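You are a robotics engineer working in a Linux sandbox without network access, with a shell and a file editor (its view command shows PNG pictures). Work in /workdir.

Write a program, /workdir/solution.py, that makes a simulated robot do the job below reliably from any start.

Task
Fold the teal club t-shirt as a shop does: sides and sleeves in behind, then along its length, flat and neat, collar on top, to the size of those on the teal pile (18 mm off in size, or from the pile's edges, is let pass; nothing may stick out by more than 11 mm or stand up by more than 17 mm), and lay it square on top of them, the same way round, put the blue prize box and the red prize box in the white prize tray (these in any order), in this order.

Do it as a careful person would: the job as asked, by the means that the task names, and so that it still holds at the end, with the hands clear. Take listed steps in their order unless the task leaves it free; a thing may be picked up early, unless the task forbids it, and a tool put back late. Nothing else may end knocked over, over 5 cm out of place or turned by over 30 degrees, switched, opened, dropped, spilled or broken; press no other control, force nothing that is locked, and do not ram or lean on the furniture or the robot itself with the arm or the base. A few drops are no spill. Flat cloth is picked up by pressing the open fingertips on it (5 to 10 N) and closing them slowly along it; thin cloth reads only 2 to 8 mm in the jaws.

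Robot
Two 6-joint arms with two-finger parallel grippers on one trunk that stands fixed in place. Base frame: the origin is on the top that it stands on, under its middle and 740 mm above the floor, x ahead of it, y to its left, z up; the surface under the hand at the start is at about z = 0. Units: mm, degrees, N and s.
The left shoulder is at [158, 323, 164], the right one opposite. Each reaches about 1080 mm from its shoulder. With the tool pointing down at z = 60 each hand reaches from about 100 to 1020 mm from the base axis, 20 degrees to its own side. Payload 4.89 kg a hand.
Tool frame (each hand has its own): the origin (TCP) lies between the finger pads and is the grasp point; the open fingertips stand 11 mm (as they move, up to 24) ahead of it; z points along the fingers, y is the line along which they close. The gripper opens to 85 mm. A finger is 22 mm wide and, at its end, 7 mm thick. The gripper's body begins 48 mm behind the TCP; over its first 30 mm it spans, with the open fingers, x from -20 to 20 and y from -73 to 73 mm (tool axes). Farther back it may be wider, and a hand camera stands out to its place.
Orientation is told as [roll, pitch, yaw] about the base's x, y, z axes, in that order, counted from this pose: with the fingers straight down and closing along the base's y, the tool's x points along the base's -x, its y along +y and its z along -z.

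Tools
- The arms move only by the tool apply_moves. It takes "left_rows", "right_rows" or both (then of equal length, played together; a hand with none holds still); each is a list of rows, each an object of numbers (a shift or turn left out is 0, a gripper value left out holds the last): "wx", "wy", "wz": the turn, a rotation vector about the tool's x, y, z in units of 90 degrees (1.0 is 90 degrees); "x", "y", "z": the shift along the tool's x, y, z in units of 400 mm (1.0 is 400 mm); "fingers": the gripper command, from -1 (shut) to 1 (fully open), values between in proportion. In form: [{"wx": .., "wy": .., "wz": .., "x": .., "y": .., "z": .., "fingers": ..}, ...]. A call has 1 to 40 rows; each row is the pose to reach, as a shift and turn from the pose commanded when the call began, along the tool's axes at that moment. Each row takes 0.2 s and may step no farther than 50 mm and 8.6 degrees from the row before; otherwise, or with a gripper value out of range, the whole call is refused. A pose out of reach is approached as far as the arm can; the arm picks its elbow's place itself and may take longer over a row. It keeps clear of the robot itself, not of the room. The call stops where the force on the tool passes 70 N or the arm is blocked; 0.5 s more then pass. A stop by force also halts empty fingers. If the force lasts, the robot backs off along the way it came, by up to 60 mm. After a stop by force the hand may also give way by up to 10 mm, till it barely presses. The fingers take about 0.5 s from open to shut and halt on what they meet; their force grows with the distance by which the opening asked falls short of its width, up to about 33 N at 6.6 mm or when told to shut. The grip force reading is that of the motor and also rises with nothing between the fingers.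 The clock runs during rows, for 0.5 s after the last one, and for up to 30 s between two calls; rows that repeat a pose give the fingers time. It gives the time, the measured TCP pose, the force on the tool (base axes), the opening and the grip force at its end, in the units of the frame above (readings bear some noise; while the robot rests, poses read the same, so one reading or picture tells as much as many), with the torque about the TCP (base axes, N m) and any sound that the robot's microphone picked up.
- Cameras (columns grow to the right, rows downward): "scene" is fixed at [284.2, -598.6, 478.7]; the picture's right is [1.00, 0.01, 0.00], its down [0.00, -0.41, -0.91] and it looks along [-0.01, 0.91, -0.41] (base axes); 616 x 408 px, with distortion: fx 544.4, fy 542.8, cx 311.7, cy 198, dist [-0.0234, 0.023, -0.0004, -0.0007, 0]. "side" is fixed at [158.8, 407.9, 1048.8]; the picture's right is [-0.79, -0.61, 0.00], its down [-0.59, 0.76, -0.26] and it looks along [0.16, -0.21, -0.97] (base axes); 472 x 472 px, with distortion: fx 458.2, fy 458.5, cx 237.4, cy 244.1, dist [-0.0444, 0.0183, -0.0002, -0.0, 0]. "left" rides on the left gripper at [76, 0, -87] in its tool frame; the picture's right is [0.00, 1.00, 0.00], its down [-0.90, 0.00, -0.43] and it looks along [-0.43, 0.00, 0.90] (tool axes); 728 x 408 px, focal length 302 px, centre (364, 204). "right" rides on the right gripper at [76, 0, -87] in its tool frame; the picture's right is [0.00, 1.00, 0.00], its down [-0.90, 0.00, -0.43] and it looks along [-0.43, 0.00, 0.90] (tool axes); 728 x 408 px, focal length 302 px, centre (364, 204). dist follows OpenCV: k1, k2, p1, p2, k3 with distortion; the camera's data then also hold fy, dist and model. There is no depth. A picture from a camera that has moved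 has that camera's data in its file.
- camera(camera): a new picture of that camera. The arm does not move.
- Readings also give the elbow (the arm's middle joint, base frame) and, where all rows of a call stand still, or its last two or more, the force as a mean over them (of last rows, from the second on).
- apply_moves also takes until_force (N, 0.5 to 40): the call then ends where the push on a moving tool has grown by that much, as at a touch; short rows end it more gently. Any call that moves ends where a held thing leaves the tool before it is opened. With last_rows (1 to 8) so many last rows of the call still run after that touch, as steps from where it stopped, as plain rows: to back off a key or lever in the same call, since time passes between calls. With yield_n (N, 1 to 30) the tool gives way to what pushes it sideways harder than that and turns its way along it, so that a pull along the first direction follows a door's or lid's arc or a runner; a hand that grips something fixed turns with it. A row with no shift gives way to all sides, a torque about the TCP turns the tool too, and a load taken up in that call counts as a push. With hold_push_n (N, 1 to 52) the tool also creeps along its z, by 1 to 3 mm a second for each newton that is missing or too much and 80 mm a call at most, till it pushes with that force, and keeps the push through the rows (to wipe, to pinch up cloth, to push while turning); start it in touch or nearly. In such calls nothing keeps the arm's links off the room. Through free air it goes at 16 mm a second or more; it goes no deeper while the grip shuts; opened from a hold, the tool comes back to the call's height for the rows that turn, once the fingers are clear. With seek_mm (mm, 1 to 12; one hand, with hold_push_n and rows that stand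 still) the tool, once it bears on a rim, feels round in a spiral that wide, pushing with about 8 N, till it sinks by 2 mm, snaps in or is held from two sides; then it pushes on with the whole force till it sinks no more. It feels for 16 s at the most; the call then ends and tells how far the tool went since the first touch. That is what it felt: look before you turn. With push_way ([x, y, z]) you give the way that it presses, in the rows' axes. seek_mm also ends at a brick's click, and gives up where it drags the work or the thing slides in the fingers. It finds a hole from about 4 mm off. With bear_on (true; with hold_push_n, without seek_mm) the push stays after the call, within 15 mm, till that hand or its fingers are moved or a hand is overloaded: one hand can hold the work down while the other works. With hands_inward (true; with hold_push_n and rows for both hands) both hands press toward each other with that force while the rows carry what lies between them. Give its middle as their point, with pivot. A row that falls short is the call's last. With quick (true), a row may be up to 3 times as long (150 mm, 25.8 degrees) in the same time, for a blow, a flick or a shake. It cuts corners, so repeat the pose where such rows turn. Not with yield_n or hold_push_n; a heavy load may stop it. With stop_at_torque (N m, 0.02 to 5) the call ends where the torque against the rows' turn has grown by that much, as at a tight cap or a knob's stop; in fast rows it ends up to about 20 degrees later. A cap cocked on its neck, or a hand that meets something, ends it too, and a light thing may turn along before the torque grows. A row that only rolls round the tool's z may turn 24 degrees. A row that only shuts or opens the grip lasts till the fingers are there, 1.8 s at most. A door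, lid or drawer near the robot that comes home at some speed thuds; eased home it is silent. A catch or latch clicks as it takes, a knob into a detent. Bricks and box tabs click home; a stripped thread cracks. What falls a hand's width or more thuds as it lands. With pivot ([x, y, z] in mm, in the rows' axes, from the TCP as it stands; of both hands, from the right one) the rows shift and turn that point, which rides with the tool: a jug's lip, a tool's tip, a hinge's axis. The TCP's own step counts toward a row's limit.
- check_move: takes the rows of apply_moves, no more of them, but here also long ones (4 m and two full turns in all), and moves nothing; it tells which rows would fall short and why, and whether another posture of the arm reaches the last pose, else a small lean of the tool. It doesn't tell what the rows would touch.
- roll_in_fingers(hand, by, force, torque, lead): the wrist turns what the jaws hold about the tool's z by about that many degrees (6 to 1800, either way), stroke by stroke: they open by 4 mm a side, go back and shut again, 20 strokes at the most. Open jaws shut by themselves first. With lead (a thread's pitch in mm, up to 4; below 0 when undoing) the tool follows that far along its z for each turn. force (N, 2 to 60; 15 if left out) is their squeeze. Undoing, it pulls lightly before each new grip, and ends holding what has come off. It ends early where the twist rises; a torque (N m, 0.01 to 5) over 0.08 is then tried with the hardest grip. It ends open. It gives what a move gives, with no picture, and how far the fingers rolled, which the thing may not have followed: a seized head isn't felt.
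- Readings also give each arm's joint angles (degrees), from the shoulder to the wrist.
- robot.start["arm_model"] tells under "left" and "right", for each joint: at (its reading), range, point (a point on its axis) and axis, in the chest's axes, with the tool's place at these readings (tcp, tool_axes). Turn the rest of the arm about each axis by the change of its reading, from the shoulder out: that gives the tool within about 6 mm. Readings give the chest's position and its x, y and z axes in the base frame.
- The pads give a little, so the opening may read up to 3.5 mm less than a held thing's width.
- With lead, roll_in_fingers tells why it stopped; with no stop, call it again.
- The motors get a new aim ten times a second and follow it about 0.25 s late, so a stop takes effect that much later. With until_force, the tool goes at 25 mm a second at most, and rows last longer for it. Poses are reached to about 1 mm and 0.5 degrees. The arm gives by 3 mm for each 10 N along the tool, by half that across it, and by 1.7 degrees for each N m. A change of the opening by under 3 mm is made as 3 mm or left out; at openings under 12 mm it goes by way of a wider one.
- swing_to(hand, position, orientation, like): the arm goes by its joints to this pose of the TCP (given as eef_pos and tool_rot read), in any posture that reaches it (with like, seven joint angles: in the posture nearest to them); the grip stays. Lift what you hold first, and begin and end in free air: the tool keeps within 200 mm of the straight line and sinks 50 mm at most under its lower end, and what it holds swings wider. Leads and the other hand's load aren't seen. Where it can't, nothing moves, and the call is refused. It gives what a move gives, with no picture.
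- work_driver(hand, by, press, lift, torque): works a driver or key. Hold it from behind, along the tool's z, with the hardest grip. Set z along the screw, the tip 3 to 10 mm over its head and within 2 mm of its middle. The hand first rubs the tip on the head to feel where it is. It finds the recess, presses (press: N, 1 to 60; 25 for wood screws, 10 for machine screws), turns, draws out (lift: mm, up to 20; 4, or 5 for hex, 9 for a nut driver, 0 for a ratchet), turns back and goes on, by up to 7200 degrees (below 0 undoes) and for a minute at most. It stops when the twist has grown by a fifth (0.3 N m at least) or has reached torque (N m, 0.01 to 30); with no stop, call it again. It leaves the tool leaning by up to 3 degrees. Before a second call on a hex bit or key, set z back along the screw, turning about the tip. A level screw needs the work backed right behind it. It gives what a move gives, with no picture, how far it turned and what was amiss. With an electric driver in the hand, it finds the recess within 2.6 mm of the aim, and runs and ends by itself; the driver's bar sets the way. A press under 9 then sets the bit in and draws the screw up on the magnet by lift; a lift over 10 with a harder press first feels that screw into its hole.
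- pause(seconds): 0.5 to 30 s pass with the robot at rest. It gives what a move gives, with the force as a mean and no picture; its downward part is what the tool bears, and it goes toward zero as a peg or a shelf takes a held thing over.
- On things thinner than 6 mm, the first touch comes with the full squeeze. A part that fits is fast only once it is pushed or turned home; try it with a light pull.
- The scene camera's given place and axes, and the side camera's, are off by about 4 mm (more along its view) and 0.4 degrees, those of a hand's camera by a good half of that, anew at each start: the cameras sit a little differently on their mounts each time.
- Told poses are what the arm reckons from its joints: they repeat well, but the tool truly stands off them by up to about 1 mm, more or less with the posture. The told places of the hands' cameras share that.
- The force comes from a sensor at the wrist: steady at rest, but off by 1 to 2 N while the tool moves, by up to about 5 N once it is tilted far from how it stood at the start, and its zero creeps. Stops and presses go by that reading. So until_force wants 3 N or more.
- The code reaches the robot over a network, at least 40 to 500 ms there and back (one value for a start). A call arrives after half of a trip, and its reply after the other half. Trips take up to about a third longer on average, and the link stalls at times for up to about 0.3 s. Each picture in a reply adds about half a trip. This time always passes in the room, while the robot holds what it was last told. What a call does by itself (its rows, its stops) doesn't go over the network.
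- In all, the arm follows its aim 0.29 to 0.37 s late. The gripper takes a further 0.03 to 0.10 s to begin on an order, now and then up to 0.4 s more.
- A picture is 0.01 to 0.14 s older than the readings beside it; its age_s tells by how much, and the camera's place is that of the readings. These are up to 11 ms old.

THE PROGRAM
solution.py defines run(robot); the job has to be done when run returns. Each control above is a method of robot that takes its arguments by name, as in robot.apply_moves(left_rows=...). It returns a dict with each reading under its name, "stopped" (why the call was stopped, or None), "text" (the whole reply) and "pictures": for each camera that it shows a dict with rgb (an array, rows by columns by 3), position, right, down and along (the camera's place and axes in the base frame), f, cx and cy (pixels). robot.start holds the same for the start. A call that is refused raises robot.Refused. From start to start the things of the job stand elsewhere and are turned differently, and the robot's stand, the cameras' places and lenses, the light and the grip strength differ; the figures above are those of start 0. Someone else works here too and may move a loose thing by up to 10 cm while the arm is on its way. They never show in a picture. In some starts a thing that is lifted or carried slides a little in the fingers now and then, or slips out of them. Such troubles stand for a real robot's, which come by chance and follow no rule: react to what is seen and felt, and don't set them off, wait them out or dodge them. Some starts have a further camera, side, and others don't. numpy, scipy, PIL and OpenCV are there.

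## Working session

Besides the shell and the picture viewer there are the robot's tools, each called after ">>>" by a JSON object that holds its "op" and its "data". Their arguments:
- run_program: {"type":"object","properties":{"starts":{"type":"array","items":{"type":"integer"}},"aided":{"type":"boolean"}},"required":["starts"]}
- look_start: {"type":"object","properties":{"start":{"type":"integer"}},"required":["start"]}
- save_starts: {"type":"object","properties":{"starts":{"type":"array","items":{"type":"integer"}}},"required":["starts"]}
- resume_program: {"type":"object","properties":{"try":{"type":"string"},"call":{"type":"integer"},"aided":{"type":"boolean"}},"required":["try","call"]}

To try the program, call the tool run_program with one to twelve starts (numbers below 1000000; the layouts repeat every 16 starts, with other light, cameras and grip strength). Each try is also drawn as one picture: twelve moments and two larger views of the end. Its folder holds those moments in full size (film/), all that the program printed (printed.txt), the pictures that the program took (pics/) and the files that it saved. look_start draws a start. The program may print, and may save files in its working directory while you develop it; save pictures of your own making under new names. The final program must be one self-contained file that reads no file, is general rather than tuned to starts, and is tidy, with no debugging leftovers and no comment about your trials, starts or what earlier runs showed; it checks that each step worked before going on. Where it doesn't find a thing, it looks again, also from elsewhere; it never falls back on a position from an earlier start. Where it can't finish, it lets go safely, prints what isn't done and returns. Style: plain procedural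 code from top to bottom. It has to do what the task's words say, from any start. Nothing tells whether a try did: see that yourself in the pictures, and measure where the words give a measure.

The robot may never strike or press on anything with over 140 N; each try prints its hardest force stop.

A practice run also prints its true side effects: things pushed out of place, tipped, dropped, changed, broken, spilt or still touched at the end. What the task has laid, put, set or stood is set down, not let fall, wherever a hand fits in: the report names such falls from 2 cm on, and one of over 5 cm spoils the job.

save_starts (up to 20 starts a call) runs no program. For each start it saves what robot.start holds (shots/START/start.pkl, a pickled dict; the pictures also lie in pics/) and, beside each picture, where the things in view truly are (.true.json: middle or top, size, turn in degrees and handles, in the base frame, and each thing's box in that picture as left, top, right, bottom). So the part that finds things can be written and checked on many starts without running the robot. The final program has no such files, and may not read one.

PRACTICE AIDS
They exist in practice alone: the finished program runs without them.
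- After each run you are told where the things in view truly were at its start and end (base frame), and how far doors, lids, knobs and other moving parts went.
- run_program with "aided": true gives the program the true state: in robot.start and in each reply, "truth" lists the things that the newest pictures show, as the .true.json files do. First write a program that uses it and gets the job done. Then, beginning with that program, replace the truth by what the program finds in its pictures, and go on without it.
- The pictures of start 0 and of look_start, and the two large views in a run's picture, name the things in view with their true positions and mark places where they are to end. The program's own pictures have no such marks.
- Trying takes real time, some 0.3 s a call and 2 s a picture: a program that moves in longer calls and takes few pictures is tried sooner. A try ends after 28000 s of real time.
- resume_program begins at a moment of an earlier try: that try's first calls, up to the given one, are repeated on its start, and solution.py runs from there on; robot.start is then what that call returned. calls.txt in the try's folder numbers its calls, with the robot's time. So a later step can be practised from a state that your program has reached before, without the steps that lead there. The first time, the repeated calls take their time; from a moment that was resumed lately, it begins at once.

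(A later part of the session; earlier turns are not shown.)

View /workdir/v/scene.png

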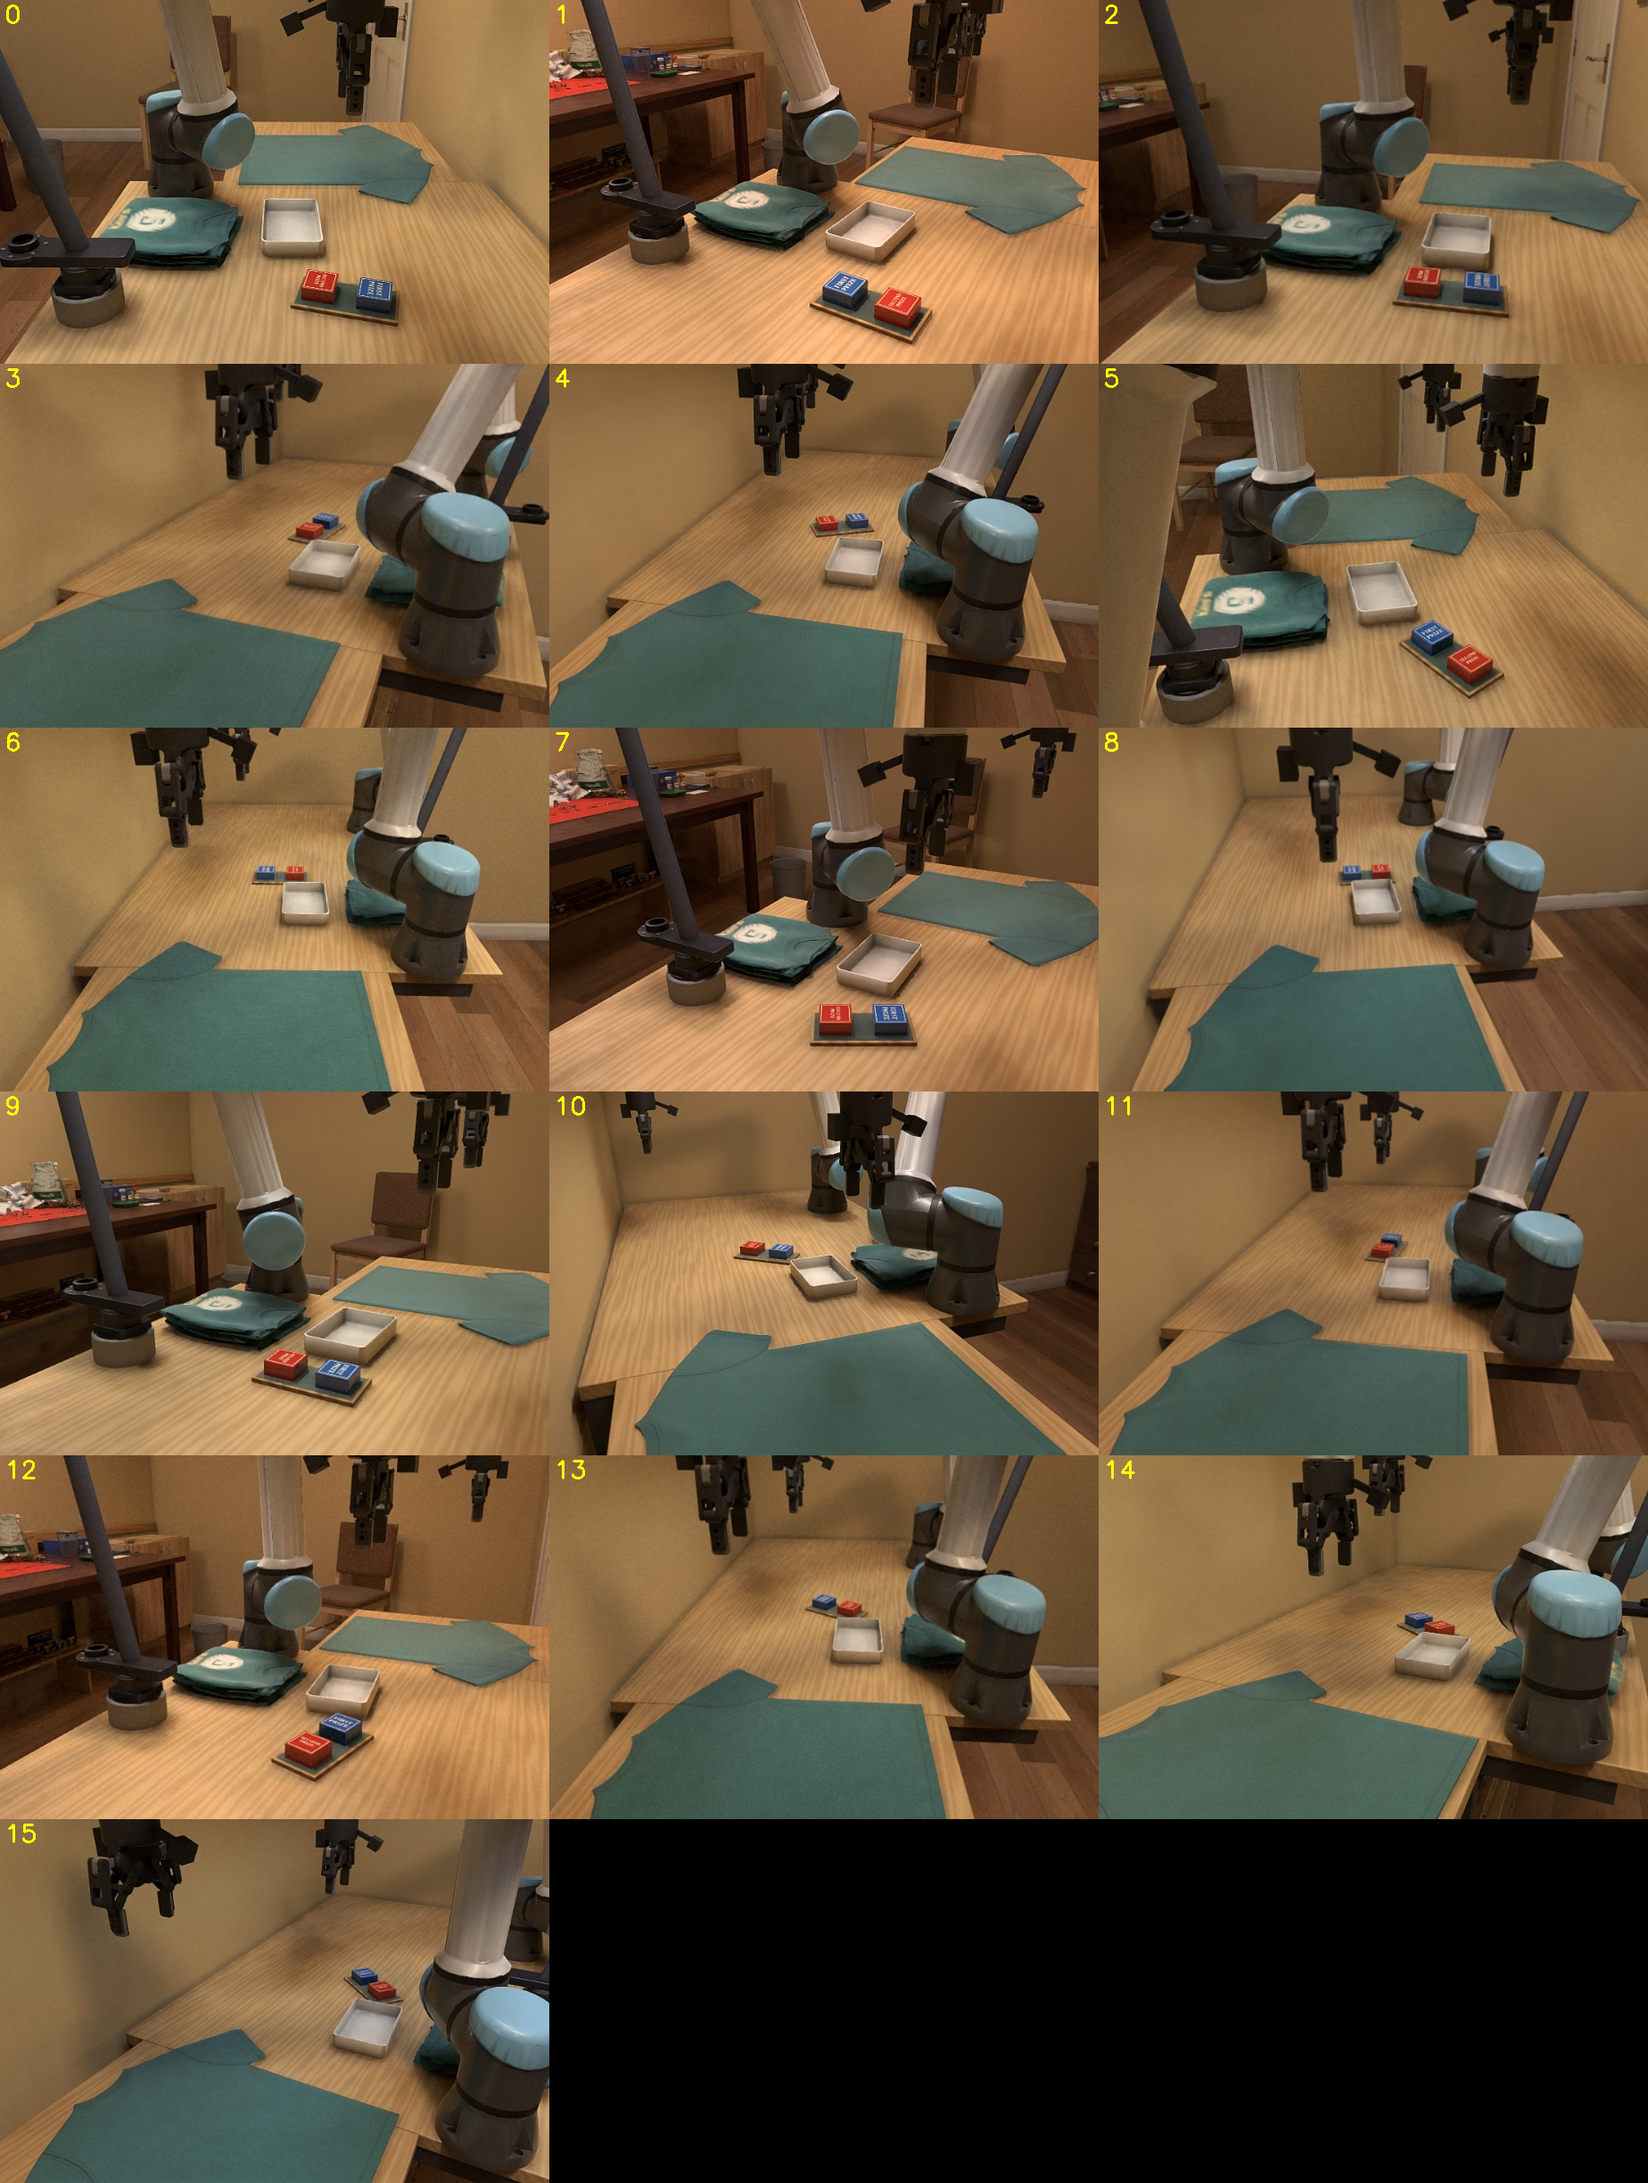

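View /workdir/v/side.png

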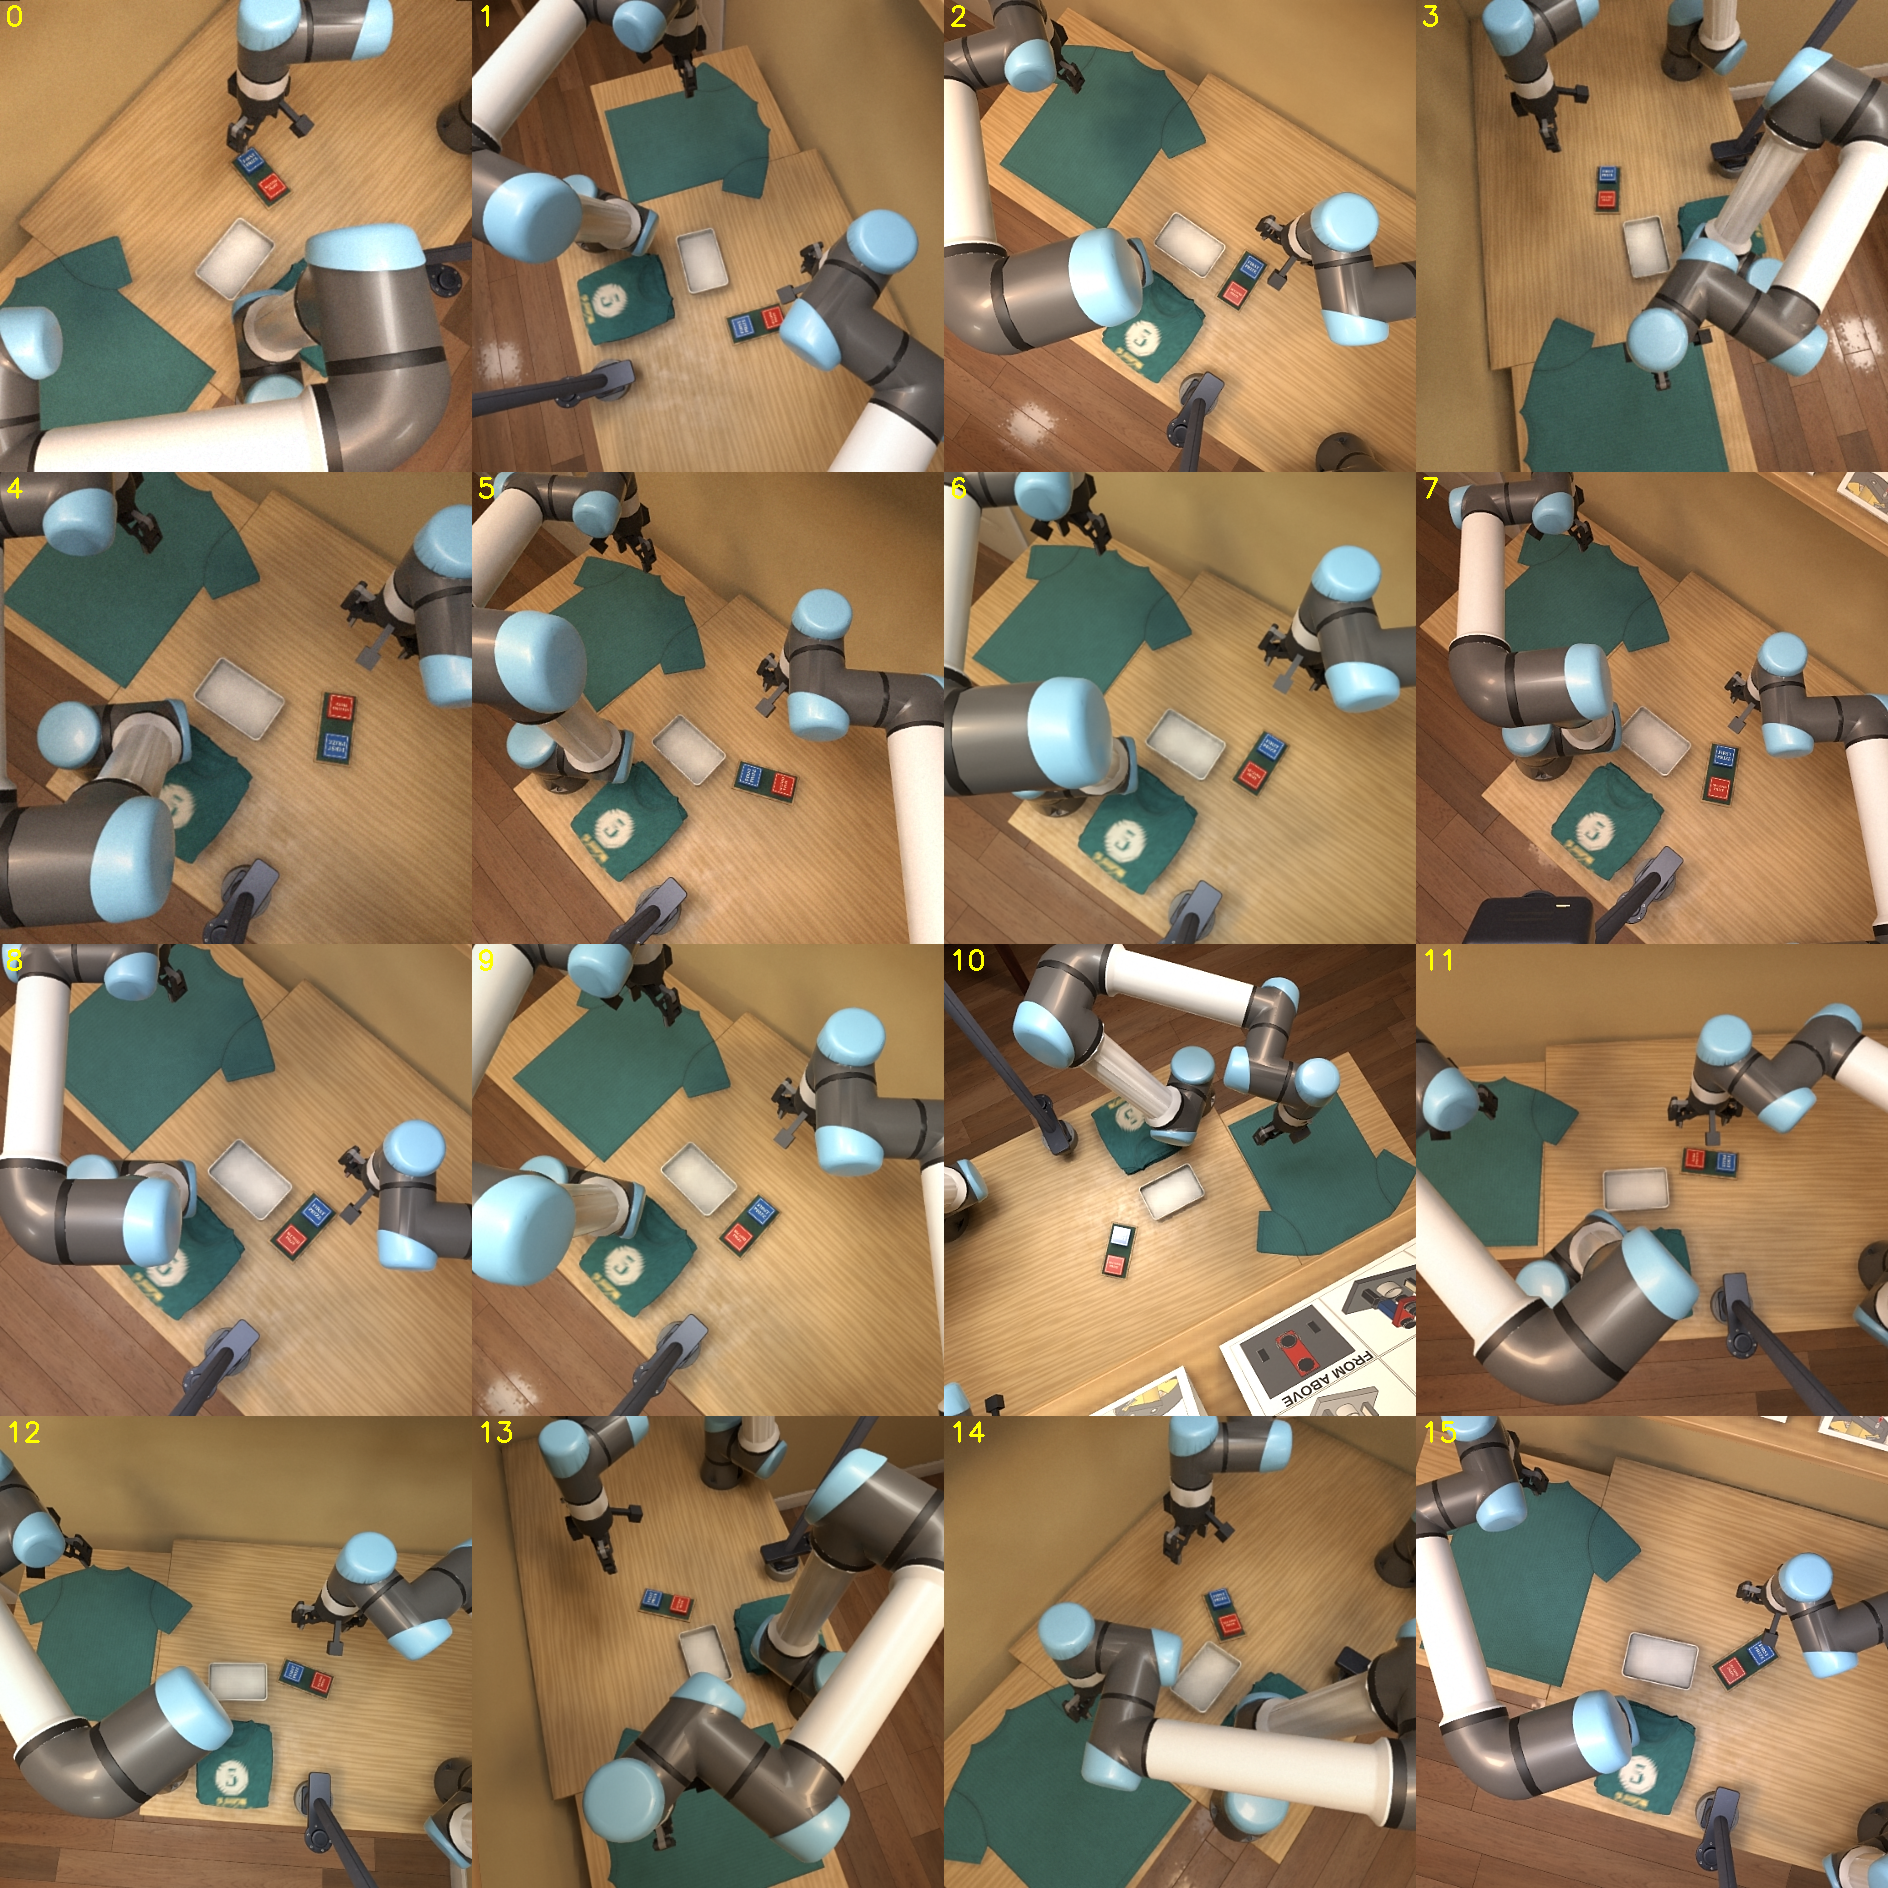

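```bash
mkdir -p /workdir/dev; cd /workdir/dev; cat > lib.py <<'EOF'
import numpy as np, cv2, pickle, time
from scipy.spatial.transform import Rotation as Rot, Slerp
R0 = np.diag([-1.0, 1.0, -1.0])
S = {}
def rpy2R(r): return Rot.from_euler('xyz', r, degrees=True).as_matrix() @ R0
def R2rpy(R): return Rot.from_matrix(R @ R0).as_euler('xyz', degrees=True)
def ori(yaw=0, tilt=0, toward=0):
    """fingers lean so that they point toward azimuth `toward` by `tilt` degrees"""
    a = np.radians(toward)
    ax = np.array([np.sin(a), -np.cos(a), 0])
    return Rot.from_rotvec(ax*np.radians(tilt)).as_matrix() @ rpy2R([0, 0, yaw])
def init(robot):
    S['robot'] = robot; S['r'] = robot.start; S['n'] = 0; S['log']=[]
    if 'arm_model' in robot.start: S['model']=robot.start['arm_model']
def pose(h):
    r = S['r']; return np.array(r[h+'_eef_pos'], float), rpy2R(r[h+'_tool_rot'])
def fing(w): return float(np.clip(w/85*2-1, -1, 1))
def brief(r, hs):
    s = 't=%.1f' % r['clock']
    for h in hs:
        s += ' %s p=%s r=%s F=%s w=%s g=%s' % (h[0], r[h+'_eef_pos'], r[h+'_tool_rot'], r[h+'_ft_force'], r[h+'_width'], r[h+'_gripper_force'])
    if r.get('stopped'): s += ' STOP ' + str(r['stopped'])
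    return s
def send(paths, quiet=False, **kw):
    """paths: hand -> list of (p, R, width or None)"""
    args = {}
    for h, path in paths.items():
        p0, Ra = pose(h); rows = []
        for p, R, w in path:
            d = Ra.T @ (np.asarray(p, float)-p0)/400
            v = Rot.from_matrix(Ra.T @ R).as_rotvec()/(np.pi/2)
            row = dict(x=d[0], y=d[1], z=d[2], wx=v[0], wy=v[1], wz=v[2])
            if w is not None: row['fingers'] = fing(w)
            rows.append({k: float(x) for k, x in row.items()})
        args[h+'_rows'] = rows
    r = S['robot'].apply_moves(**args, **kw); S['r'] = r; S['n'] += 1
    if not quiet: print('[%d]' % S['n'], brief(r, paths), flush=True)
    return r
def dense(ways, step=40, turn=7.5):
    """ways: hand -> list of (p,R,w), equal lengths; returns rows"""
    out = {h: [] for h in ways}; cur = {h: pose(h) for h in ways}
    for k in range(len(next(iter(ways.values())))):
        n = 1
        for h in ways:
            p, R, w = ways[h][k]; pa, Ra = cur[h]
            n = max(n, int(np.ceil(np.linalg.norm(np.asarray(p)-pa)/step)), int(np.ceil(np.degrees(Rot.from_matrix(Ra.T@R).magnitude())/turn)))
        for h in ways:
            p, R, w = ways[h][k]; pa, Ra = cur[h]; p = np.asarray(p, float)
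            v = Rot.from_matrix(Ra.T@R).as_rotvec()
            for i in range(1, n+1):
                out[h].append((pa+(p-pa)*i/n, Ra@Rot.from_rotvec(v*i/n).as_matrix(), w))
            cur[h] = (p, R)
    return out
def follow(ways, step=40, turn=7.5, **kw):
    rows = dense(ways, step, turn); n = len(next(iter(rows.values())))
    k = 0
    while k < n:
        m = min(40, n-k)
        # keep the turn within a call under 170 degrees
        for h in rows:
            Ra = pose(h)[1]
            for j in range(m):
                if np.degrees(Rot.from_matrix(Ra.T@rows[h][k+j][1]).magnitude()) > 165: m = min(m, j); break
        r = send({h: rows[h][k:k+m] for h in rows}, **kw); k += m
        if r['stopped']: break
    return r
def go(h, p, R=None, w=None, **kw):
    if R is None: R = pose(h)[1]
    return follow({h: [(p, R, w)]}, **kw)
def snap(cam, name):
    r = S['robot'].camera(camera=cam)
    pic = r['pictures'][cam]
    pickle.dump(dict(pic=pic, truth=r.get('truth')), open(name+'.pkl', 'wb'))
    cv2.imwrite(name+'.png', pic['rgb'][:, :, ::-1])
    return r
def shirt_truth(r):
    t = r.get('truth') or []
    if isinstance(t, dict): t = t.get('things', [])
    for o in t:
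        if o['name'] == 'teal club t-shirt': return o
def project(pic, P):
    d = np.asarray(P, float)-pic['position']
    z = d@pic['along']; x = d@pic['right']/z; y = d@pic['down']/z
    if 'dist' in pic:
        k1, k2, p1, p2, k3 = pic['dist']; r2 = x*x+y*y; g = 1+k1*r2+k2*r2**2+k3*r2**3
        x, y = x*g+2*p1*x*y+p2*(r2+2*x*x), y*g+p1*(r2+2*y*y)+2*p2*x*y
    u = pic['f']*x+pic['cx']; v = pic.get('fy', pic['f'])*y+pic['cy']
    return np.where(z > 1, u, -1e4), np.where(z > 1, v, -1e4)
def topview(pic, x0, x1, y0, y1, z=0, res=1.0):
    """rows: x descending; cols: y descending (x up, y left)"""
    xs = np.arange(x1, x0, -res); ys = np.arange(y1, y0, -res)
    X, Y = np.meshgrid(xs, ys, indexing='ij')
    u, v = project(pic, np.dstack([X, Y, np.full_like(X, z)]))
    return cv2.remap(pic['rgb'], u.astype('f4'), v.astype('f4'), cv2.INTER_LINEAR)
EOF
cat > mk.sh <<'EOF'
#!/bin/bash
cat /workdir/dev/lib.py "$@" > /workdir/solution.py
EOF
chmod +x mk.sh
cat > e1.py <<'EOF'
def run(robot):
    init(robot)
    print(robot.start.get('truth'))
    t0=time.time()
    r=go('right',[330,150,330],ori(0)); print(r['text']); print(list(r['pictures']), list(r))
    r=go('right',[260,190,330],ori(0)); 
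    r=go('right',[200,190,330],ori(0,25,180)); snap('right','pile1'); print(r['text'])
    r=go('right',[450,0,330],ori(0));
    # left hand: look at the shirt
    r=go('left',[400,625,450],ori(0,20,180)); snap('left','shirt1')
    r=go('left',[440,780,60],ori(0),40)
    r=go('left',[440,780,0],ori(0),40,until_force=5); print(r['text'])
    snap('left','touch')
    p,R=pose('left')
    rows=[(p,R,w) for w in np.linspace(40,0,11)]+[(p,R,0)]*2
    r=send({'left':rows},hold_push_n=7); print(r['text'])
    snap('left','pinch'); snap('scene','pinch_s')
    r=go('left',[440,780,60],ori(0),step=10); print(r['text']); print(shirt_truth(snap('scene','lift_s')))
    snap('left','lift')
    r=follow({'left':[([440,740,85],R,None),([440,700,60],R,None),([440,680,25],R,None)]},step=15)
    print(shirt_truth(snap('scene','over_s'))); snap('left','over')
    r=go('left',[440,680,25],R,40)
    r=go('left',[440,680,150],R,40)
    r=go('left',[400,625,450],ori(0,20,180)); print(shirt_truth(snap('left','shirt2')))
    print('real',time.time()-t0)
EOF
./mk.sh e1.py
```

```text
(no output)
```

>>> {"op": "run_program", "data": {"starts": [0], "aided": true}}

```text
start 0: the program ran to its end; ended at 28 s after 23 calls; force stops 0; side effects: none; picture: runs/002_start0/film.png
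truly, at the start (base frame, mm): teal club t-shirt middle [449.0, 625.0, 2.0], its own corners (two of the hem, then the upper outer ends) [[189.0, 443.0, 2.0], [189.0, 807.0, 3.0], [576.0, 900.0, 3.0], [576.0, 350.0, 3.0]], the middle of its top edge [673.0, 625.0, 2.0], 100% lying open; blue prize box middle [432.0, 4.0, 20.0], turned -105.0 degrees; prize tray top [310.0, 220.0, 4.0], turned -90.0 degrees; red prize box middle [351.0, 26.0, 20.0], turned -105.0 degrees; prize board middle [391.0, 15.0, 4.0], turned -105.0 degrees; white prize tray middle [310.0, 220.0, 18.0], turned -90.0 degrees; folded club t-shirt middle [84.0, 201.0, 31.0], turned -93.0 degrees; folded club t-shirt middle [93.0, 201.0, 10.0], turned -96.0 degrees
truly, at the end (base frame, mm): teal club t-shirt middle [445.0, 630.0, 4.0], its own corners (two of the hem, then the upper outer ends) [[202.0, 462.0, 2.0], [238.0, 816.0, 2.0], [488.0, 843.0, 1.0], [565.0, 376.0, 2.0]], the middle of its top edge [668.0, 648.0, 2.0], 86% lying open; blue prize box middle [432.0, 4.0, 20.0], turned -105.0 degrees; prize tray top [310.0, 220.0, 4.0], turned -90.0 degrees; red prize box middle [351.0, 26.0, 20.0], turned -105.0 degrees; prize board middle [391.0, 15.0, 4.0], turned -105.0 degrees; white prize tray middle [310.0, 220.0, 18.0], turned -90.0 degrees
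, 82.7, 91.5, 89.8, 33.6]
right_elbow: [112.0, -376.9, 584.1]
left joints allow a turn about the tool's z of: [110.0, -230.0]
chest position: [0.1, 0.2, 163.9]
chest axes: [[1.0, 0.0, 0.0001], [0.0, 1.0, 0.0001], [-0.0001, -0.0001, 1.0]]
[9] t=19.1 l p=[439.5, 779.2, 57.8] r=[0.0, 0.0, -0.3] F=[0.3, -0.1, -0.8] w=3.2 g=32.7
clock: 19.1
left_eef_pos: [439.5, 779.2, 57.8]
left_tool_rot: [0.0, 0.0, -0.3]
left_ft_force: [0.3, -0.1, -0.8]
left_torque: [-0.03, 0.02, -0.04]
left_width: 3.2
left_gripper_force: 32.7
left_joint angles: [-58.3, 16.7, 0.0, 117.1, 133.8, 90.0, -58.6]
left_elbow: [130.0, 520.0, 571.0]
right_eef_pos: [450.4, 0.0, 329.2]
right_tool_rot: [0.0, 0.3, -0.1]
right_ft_force: [0.1, 0.9, -0.1]
right_torque: [-0.13, 0.02, 0.0]
right_width: 85.2
right_gripper_force: 0.2
right_joint angles: [33.5, 9.0, 0.0, 82.7, 91.5, 89.8, 33.6]
right_elbow: [112.0, -376.9, 584.1]
left joints allow a turn about the tool's z of: [110.0, -230.0]
chest position: [0.1, 0.2, 163.9]
chest axes: [[1.0, 0.0, 0.0], [0.0, 1.0, 0.0], [0.0, 0.0, 1.0]]
{'name': 'teal club t-shirt', 'centre': [447.0, 638.0, 5.0], 'corners': [[201.0, 823.0, 2.0], [196.0, 458.0, 2.0], [570.0, 367.0, 2.0], [545.0, 899.0, 2.0]], 'top_z': 48.0, 'own_corners': [[196.0, 458.0, 2.0], [201.0, 823.0, 2.0], [545.0, 899.0, 2.0], [570.0, 367.0, 2.0]], 'lies_open': 0.99, 'neck': [668.0, 641.0, 2.0]}
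[10] t=22.2 l p=[441.0, 681.8, 29.1] r=[0.6, -0.1, 0.2] F=[-0.5, 2.9, 11.2] w=3.2 g=33.2
{'name': 'teal club t-shirt', 'centre': [445.0, 623.0, 4.0], 'corners': [[196.0, 458.0, 2.0], [559.0, 360.0, 3.0], [684.0, 699.0, 2.0], [241.0, 814.0, 2.0]], 'top_z': 25.0, 'own_corners': [[196.0, 458.0, 2.0], [241.0, 814.0, 2.0], [487.0, 837.0, 3.0], [570.0, 367.0, 2.0]], 'lies_open': 0.87, 'neck': [668.0, 641.0, 2.0]}
[11] t=23.9 l p=[440.4, 680.2, 25.9] r=[0.1, 0.4, 0.1] F=[0.7, 2.0, 11.5] w=41.6 g=3.0
[12] t=25.0 l p=[439.4, 679.3, 98.9] r=[-0.8, 0.3, 0.1] F=[0.4, 0.4, 0.1] w=40.0 g=0.1 STOP stopped in row 3 (left hand): the held thing left the tool; the commanded pose is now the measured one
[13] t=27.5 l p=[400.1, 625.1, 450.1] r=[0.2, 19.7, -0.1] F=[0.4, -1.4, -0.4] w=40.0 g=0.1
{'name': 'teal club t-shirt', 'centre': [445.0, 630.0, 4.0], 'corners': [[202.0, 462.0, 2.0], [554.0, 369.0, 3.0], [685.0, 706.0, 2.0], [238.0, 816.0, 2.0]], 'top_z': 29.0, 'own_corners': [[202.0, 462.0, 2.0], [238.0, 816.0, 2.0], [488.0, 843.0, 1.0], [565.0, 376.0, 2.0]], 'lies_open': 0.86, 'neck': [668.0, 648.0, 2.0]}
real 127.98513698577881
```

```bash
cd /workdir/runs/002_start0; ls . pics film; cat calls.txt | cut -c1-200; grep -v "^right_\|^chest\|elbow" printed.txt | cut -c1-400 | head -90
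```

```text
.:
calls.txt
film
film.png
lift.pkl
lift.png
lift_s.pkl
lift_s.png
over.pkl
over.png
over_s.pkl
over_s.png
pics
pile1.pkl
pile1.png
pinch.pkl
pinch.png
pinch_s.pkl
pinch_s.png
printed.txt
shirt1.pkl
shirt1.png
shirt2.pkl
shirt2.png
solution.py
touch.pkl
touch.png

film:
00_0s.png
01_6s.png
02_6s.png
03_13s.png
04_18s.png
05_18s.png
06_19s.png
07_19s.png
08_22s.png
09_28s.png
10_28s.png
11_28s.png

pics:
000_left.json
000_left.png
000_right.json
000_right.png
000_scene.json
000_scene.png
000_side.json
000_side.png
004_right.json
004_right.png
008_left.json
008_left.png
012_left.json
012_left.png
014_left.json
014_left.png
015_scene.json
015_scene.png
017_scene.json
017_scene.png
018_left.json
018_left.png
020_scene.json
020_scene.png
021_left.json
021_left.png
026_left.json
026_left.png
1 1.3 s apply_moves
2 2.6 s apply_moves
3 4.1 s apply_moves
4 4.2 s camera
5 6.5 s apply_moves
6 8.0 s apply_moves
7 8.0 s camera
8 11.0 s apply_moves
9 13.4 s apply_moves
10 13.5 s camera
11 17.4 s apply_moves
12 17.5 s camera
13 17.6 s camera
14 19.1 s apply_moves
15 19.2 s camera
16 19.3 s camera
17 22.2 s apply_moves
18 22.2 s camera
19 22.4 s camera
20 23.9 s apply_moves
21 25.0 s apply_moves
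22 27.5 s apply_moves
23 27.6 s camera
[{'name': 'teal club t-shirt', 'centre': [449.0, 625.0, 2.0], 'corners': [[189.0, 807.0, 3.0], [189.0, 443.0, 2.0], [576.0, 350.0, 3.0], [576.0, 900.0, 3.0]], 'top_z': 7.0, 'own_corners': [[189.0, 443.0, 2.0], [189.0, 807.0, 3.0], [576.0, 900.0, 3.0], [576.0, 350.0, 3.0]], 'lies_open': 1.0, 'neck': [673.0, 625.0, 2.0]}, {'name': 'blue prize box', 'centre': [432.0, 4.0, 20.0], 'size': [50.0, 50.0, 
[1] t=1.3 r p=[329.7, 150.6, 330.3] r=[-0.2, -0.1, 0.0] F=[0.3, -0.7, 0.5] w=85.2 g=0.1
clock: 1.3
left_eef_pos: [441.3, 615.9, 315.0]
left_tool_rot: [0.0, 0.0, 0.0]
left_ft_force: [0.1, 0.1, 0.0]
left_torque: [-0.02, 0.01, 0.0]
left_width: 85.2
left_gripper_force: 0.0
left_joint angles: [-45.4, -11.4, 0.0, 104.9, 93.5, 90.0, -45.4]
right joints allow a turn about the tool's z of: [120.0, -220.0]
[2] t=2.6 r p=[260.1, 189.2, 329.7] r=[-0.1, -0.1, 0.0] F=[0.2, 0.4, 0.0] w=85.2 g=0.1
[3] t=4.1 r p=[200.2, 189.9, 330.8] r=[0.3, 25.1, 0.1] F=[0.0, 1.1, 0.8] w=85.2 g=0.0
clock: 4.1
left_eef_pos: [441.4, 615.9, 315.0]
left_tool_rot: [0.0, -0.1, 0.0]
left_ft_force: [-0.1, 0.1, -0.1]
left_torque: [-0.02, -0.03, 0.0]
left_width: 85.2
left_gripper_force: 0.1
left_joint angles: [-45.4, -11.4, 0.0, 104.9, 93.5, 89.9, -45.4]
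right joints allow a turn about the tool's z of: [120.0, -220.0]
[4] t=6.5 r p=[450.6, -0.3, 329.3] r=[0.1, 0.5, -0.1] F=[0.4, 0.8, 0.0] w=85.2 g=0.0
[5] t=8.0 l p=[400.5, 624.9, 450.3] r=[0.0, 19.9, -0.1] F=[0.4, -1.3, -0.6] w=85.2 g=0.1
[6] t=11.0 l p=[438.2, 779.2, 59.3] r=[-0.3, 0.3, 0.2] F=[0.3, 0.0, 0.4] w=40.0 g=0.0
[7] t=13.4 l p=[439.5, 780.6, 24.9] r=[-0.2, 0.2, 0.2] F=[0.1, 0.0, 2.5] w=40.0 g=0.2 STOP stopped in row 2 (left hand): the force on the tool changed by as much as was asked; the commanded pose now lies on the row's line, as far along as the tool got
clock: 13.4
left_eef_pos: [439.5, 780.6, 24.9]
left_tool_rot: [-0.2, 0.2, 0.2]
left_ft_force: [0.1, 0.0, 2.5]
left_torque: [-0.03, 0.05, 0.0]
left_width: 40.0
left_gripper_force: 0.2
left_joint angles: [-58.4, 20.5, 0.0, 118.2, 138.4, 90.0, -58.1]
left joints allow a turn about the tool's z of: [110.0, -230.0]
stopped in row 2 (left hand): the force on the tool changed by as much as was asked; the commanded pose now lies on the row's line, as far along as the tool got
[8] t=17.4 l p=[439.9, 781.1, 26.4] r=[0.0, 0.0, 0.2] F=[-0.5, -0.6, 6.4] w=3.2 g=33.3
clock: 17.4
left_eef_pos: [439.9, 781.1, 26.4]
left_tool_rot: [0.0, 0.0, 0.2]
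left_ft_force: [-0.5, -0.6, 6.4]
left_mean force: [0.0, -1.11, 7.14]
left_torque: [-0.06, 0.03, 0.0]
left_width: 3.2
left_gripper_force: 33.3
left_joint angles: [-58.3, 20.3, 0.0, 118.3, 138.6, 90.0, -58.1]
left joints allow a turn about the tool's z of: [110.0, -230.0]
[9] t=19.1 l p=[439.5, 779.2, 57.8] r=[0.0, 0.0, -0.3] F=[0.3, -0.1, -0.8] w=3.2 g=32.7
clock: 19.1
left_eef_pos: [439.5, 779.2, 57.8]
left_tool_rot: [0.0, 0.0, -0.3]
left_ft_force: [0.3, -0.1, -0.8]
left_torque: [-0.03, 0.02, -0.04]
left_width: 3.2
left_gripper_force: 32.7
left_joint angles: [-58.3, 16.7, 0.0, 117.1, 133.8, 90.0, -58.6]
left joints allow a turn about the tool's z of: [110.0, -230.0]
{'name': 'teal club t-shirt', 'centre': [447.0, 638.0, 5.0], 'corners': [[201.0, 823.0, 2.0], [196.0, 458.0, 2.0], [570.0, 367.0, 2.0], [545.0, 899.0, 2.0]], 'top_z': 48.0, 'own_corners': [[196.0, 458.0, 2.0], [201.0, 823.0, 2.0], [545.0, 899.0, 2.0], [570.0, 367.0, 2.0]], 'lies_open': 0.99, 'neck': [668.0, 641.0, 2.0]}
[10] t=22.2 l p=[441.0, 681.8, 29.1] r=[0.6, -0.1, 0.2] F=[-0.5, 2.9, 11.2] w=3.2 g=33.2
{'name': 'teal club t-shirt', 'centre': [445.0, 623.0, 4.0], 'corners': [[196.0, 458.0, 2.0], [559.0, 360.0, 3.0], [684.0, 699.0, 2.0], [241.0, 814.0, 2.0]], 'top_z': 25.0, 'own_corners': [[196.0, 458.0, 2.0], [241.0, 814.0, 2.0], [487.0, 837.0, 3.0], [570.0, 367.0, 2.0]], 'lies_open': 0.87, 'neck': [668.0, 641.0, 2.0]}
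[11] t=23.9 l p=[440.4, 680.2, 25.9] r=[0.1, 0.4, 0.1] F=[0.7, 2.0, 11.5] w=41.6 g=3.0
[12] t=25.0 l p=[439.4, 679.3, 98.9] r=[-0.8, 0.3, 0.1] F=[0.4, 0.4, 0.1] w=40.0 g=0.1 STOP stopped in row 3 (left hand): the held thing left the tool; the commanded pose is now the measured one
[13] t=27.5 l p=[400.1, 625.1, 450.1] r=[0.2, 19.7, -0.1] F=[0.4, -1.4, -0.4] w=40.0 g=0.1
{'name': 'teal club t-shirt', 'centre': [445.0, 630.0, 4.0], 'corners': [[202.0, 462.0, 2.0], [554.0, 369.0, 3.0], [685.0, 706.0, 2.0], [238.0, 816.0, 2.0]], 'top_z': 29.0, 'own_corners': [[202.0, 462.0, 2.0], [238.0, 816.0, 2.0], [488.0, 843.0, 1.0], [565.0, 376.0, 2.0]], 'lies_open': 0.86, 'neck': [668.0, 648.0, 2.0]}
real 127.98513698577881
```

View /workdir/runs/002_start0/film.png

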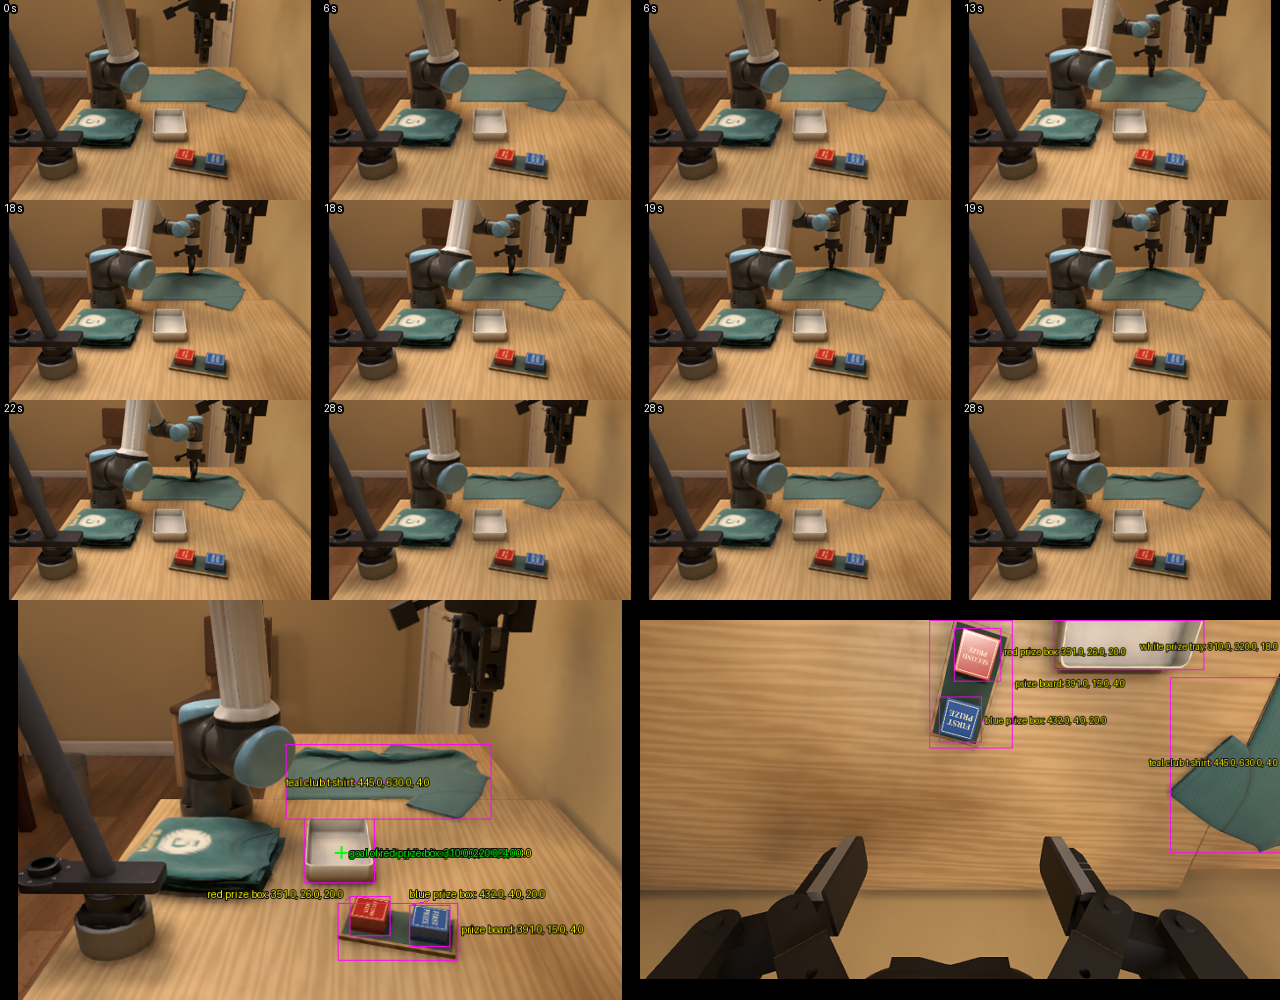

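```bash
cd /workdir/dev; cat > tile.py <<'EOF'
#!/usr/bin/env python3
import sys, cv2, numpy as np, glob, os
# tile.py run cols scale names...
run=sorted(glob.glob('/workdir/runs/%s*'%sys.argv[1]))[-1]; cols=int(sys.argv[2]); sc=float(sys.argv[3])
ims=[]
for n in sys.argv[4:]:
    for f in sorted(glob.glob(f'{run}/{n}.png')):
        im=cv2.imread(f); im=cv2.resize(im,None,fx=sc,fy=sc,interpolation=cv2.INTER_AREA if sc<1 else cv2.INTER_CUBIC)
        cv2.putText(im,os.path.basename(f)[:-4],(4,16),0,0.55,(0,255,255),1); ims.append(im)
H=max(i.shape[0] for i in ims); W=max(i.shape[1] for i in ims)
ims=[cv2.copyMakeBorder(i,0,H-i.shape[0],0,W-i.shape[1],cv2.BORDER_CONSTANT) for i in ims]
while len(ims)%cols: ims.append(ims[0]*0)
cv2.imwrite('/workdir/v/t.png',np.vstack([np.hstack(ims[k:k+cols]) for k in range(0,len(ims),cols)]))
EOF
chmod +x tile.py; ./tile.py 002 2 1 pile1 shirt1 touch pinch lift over shirt2 over_s
```

```text
(no output)
```

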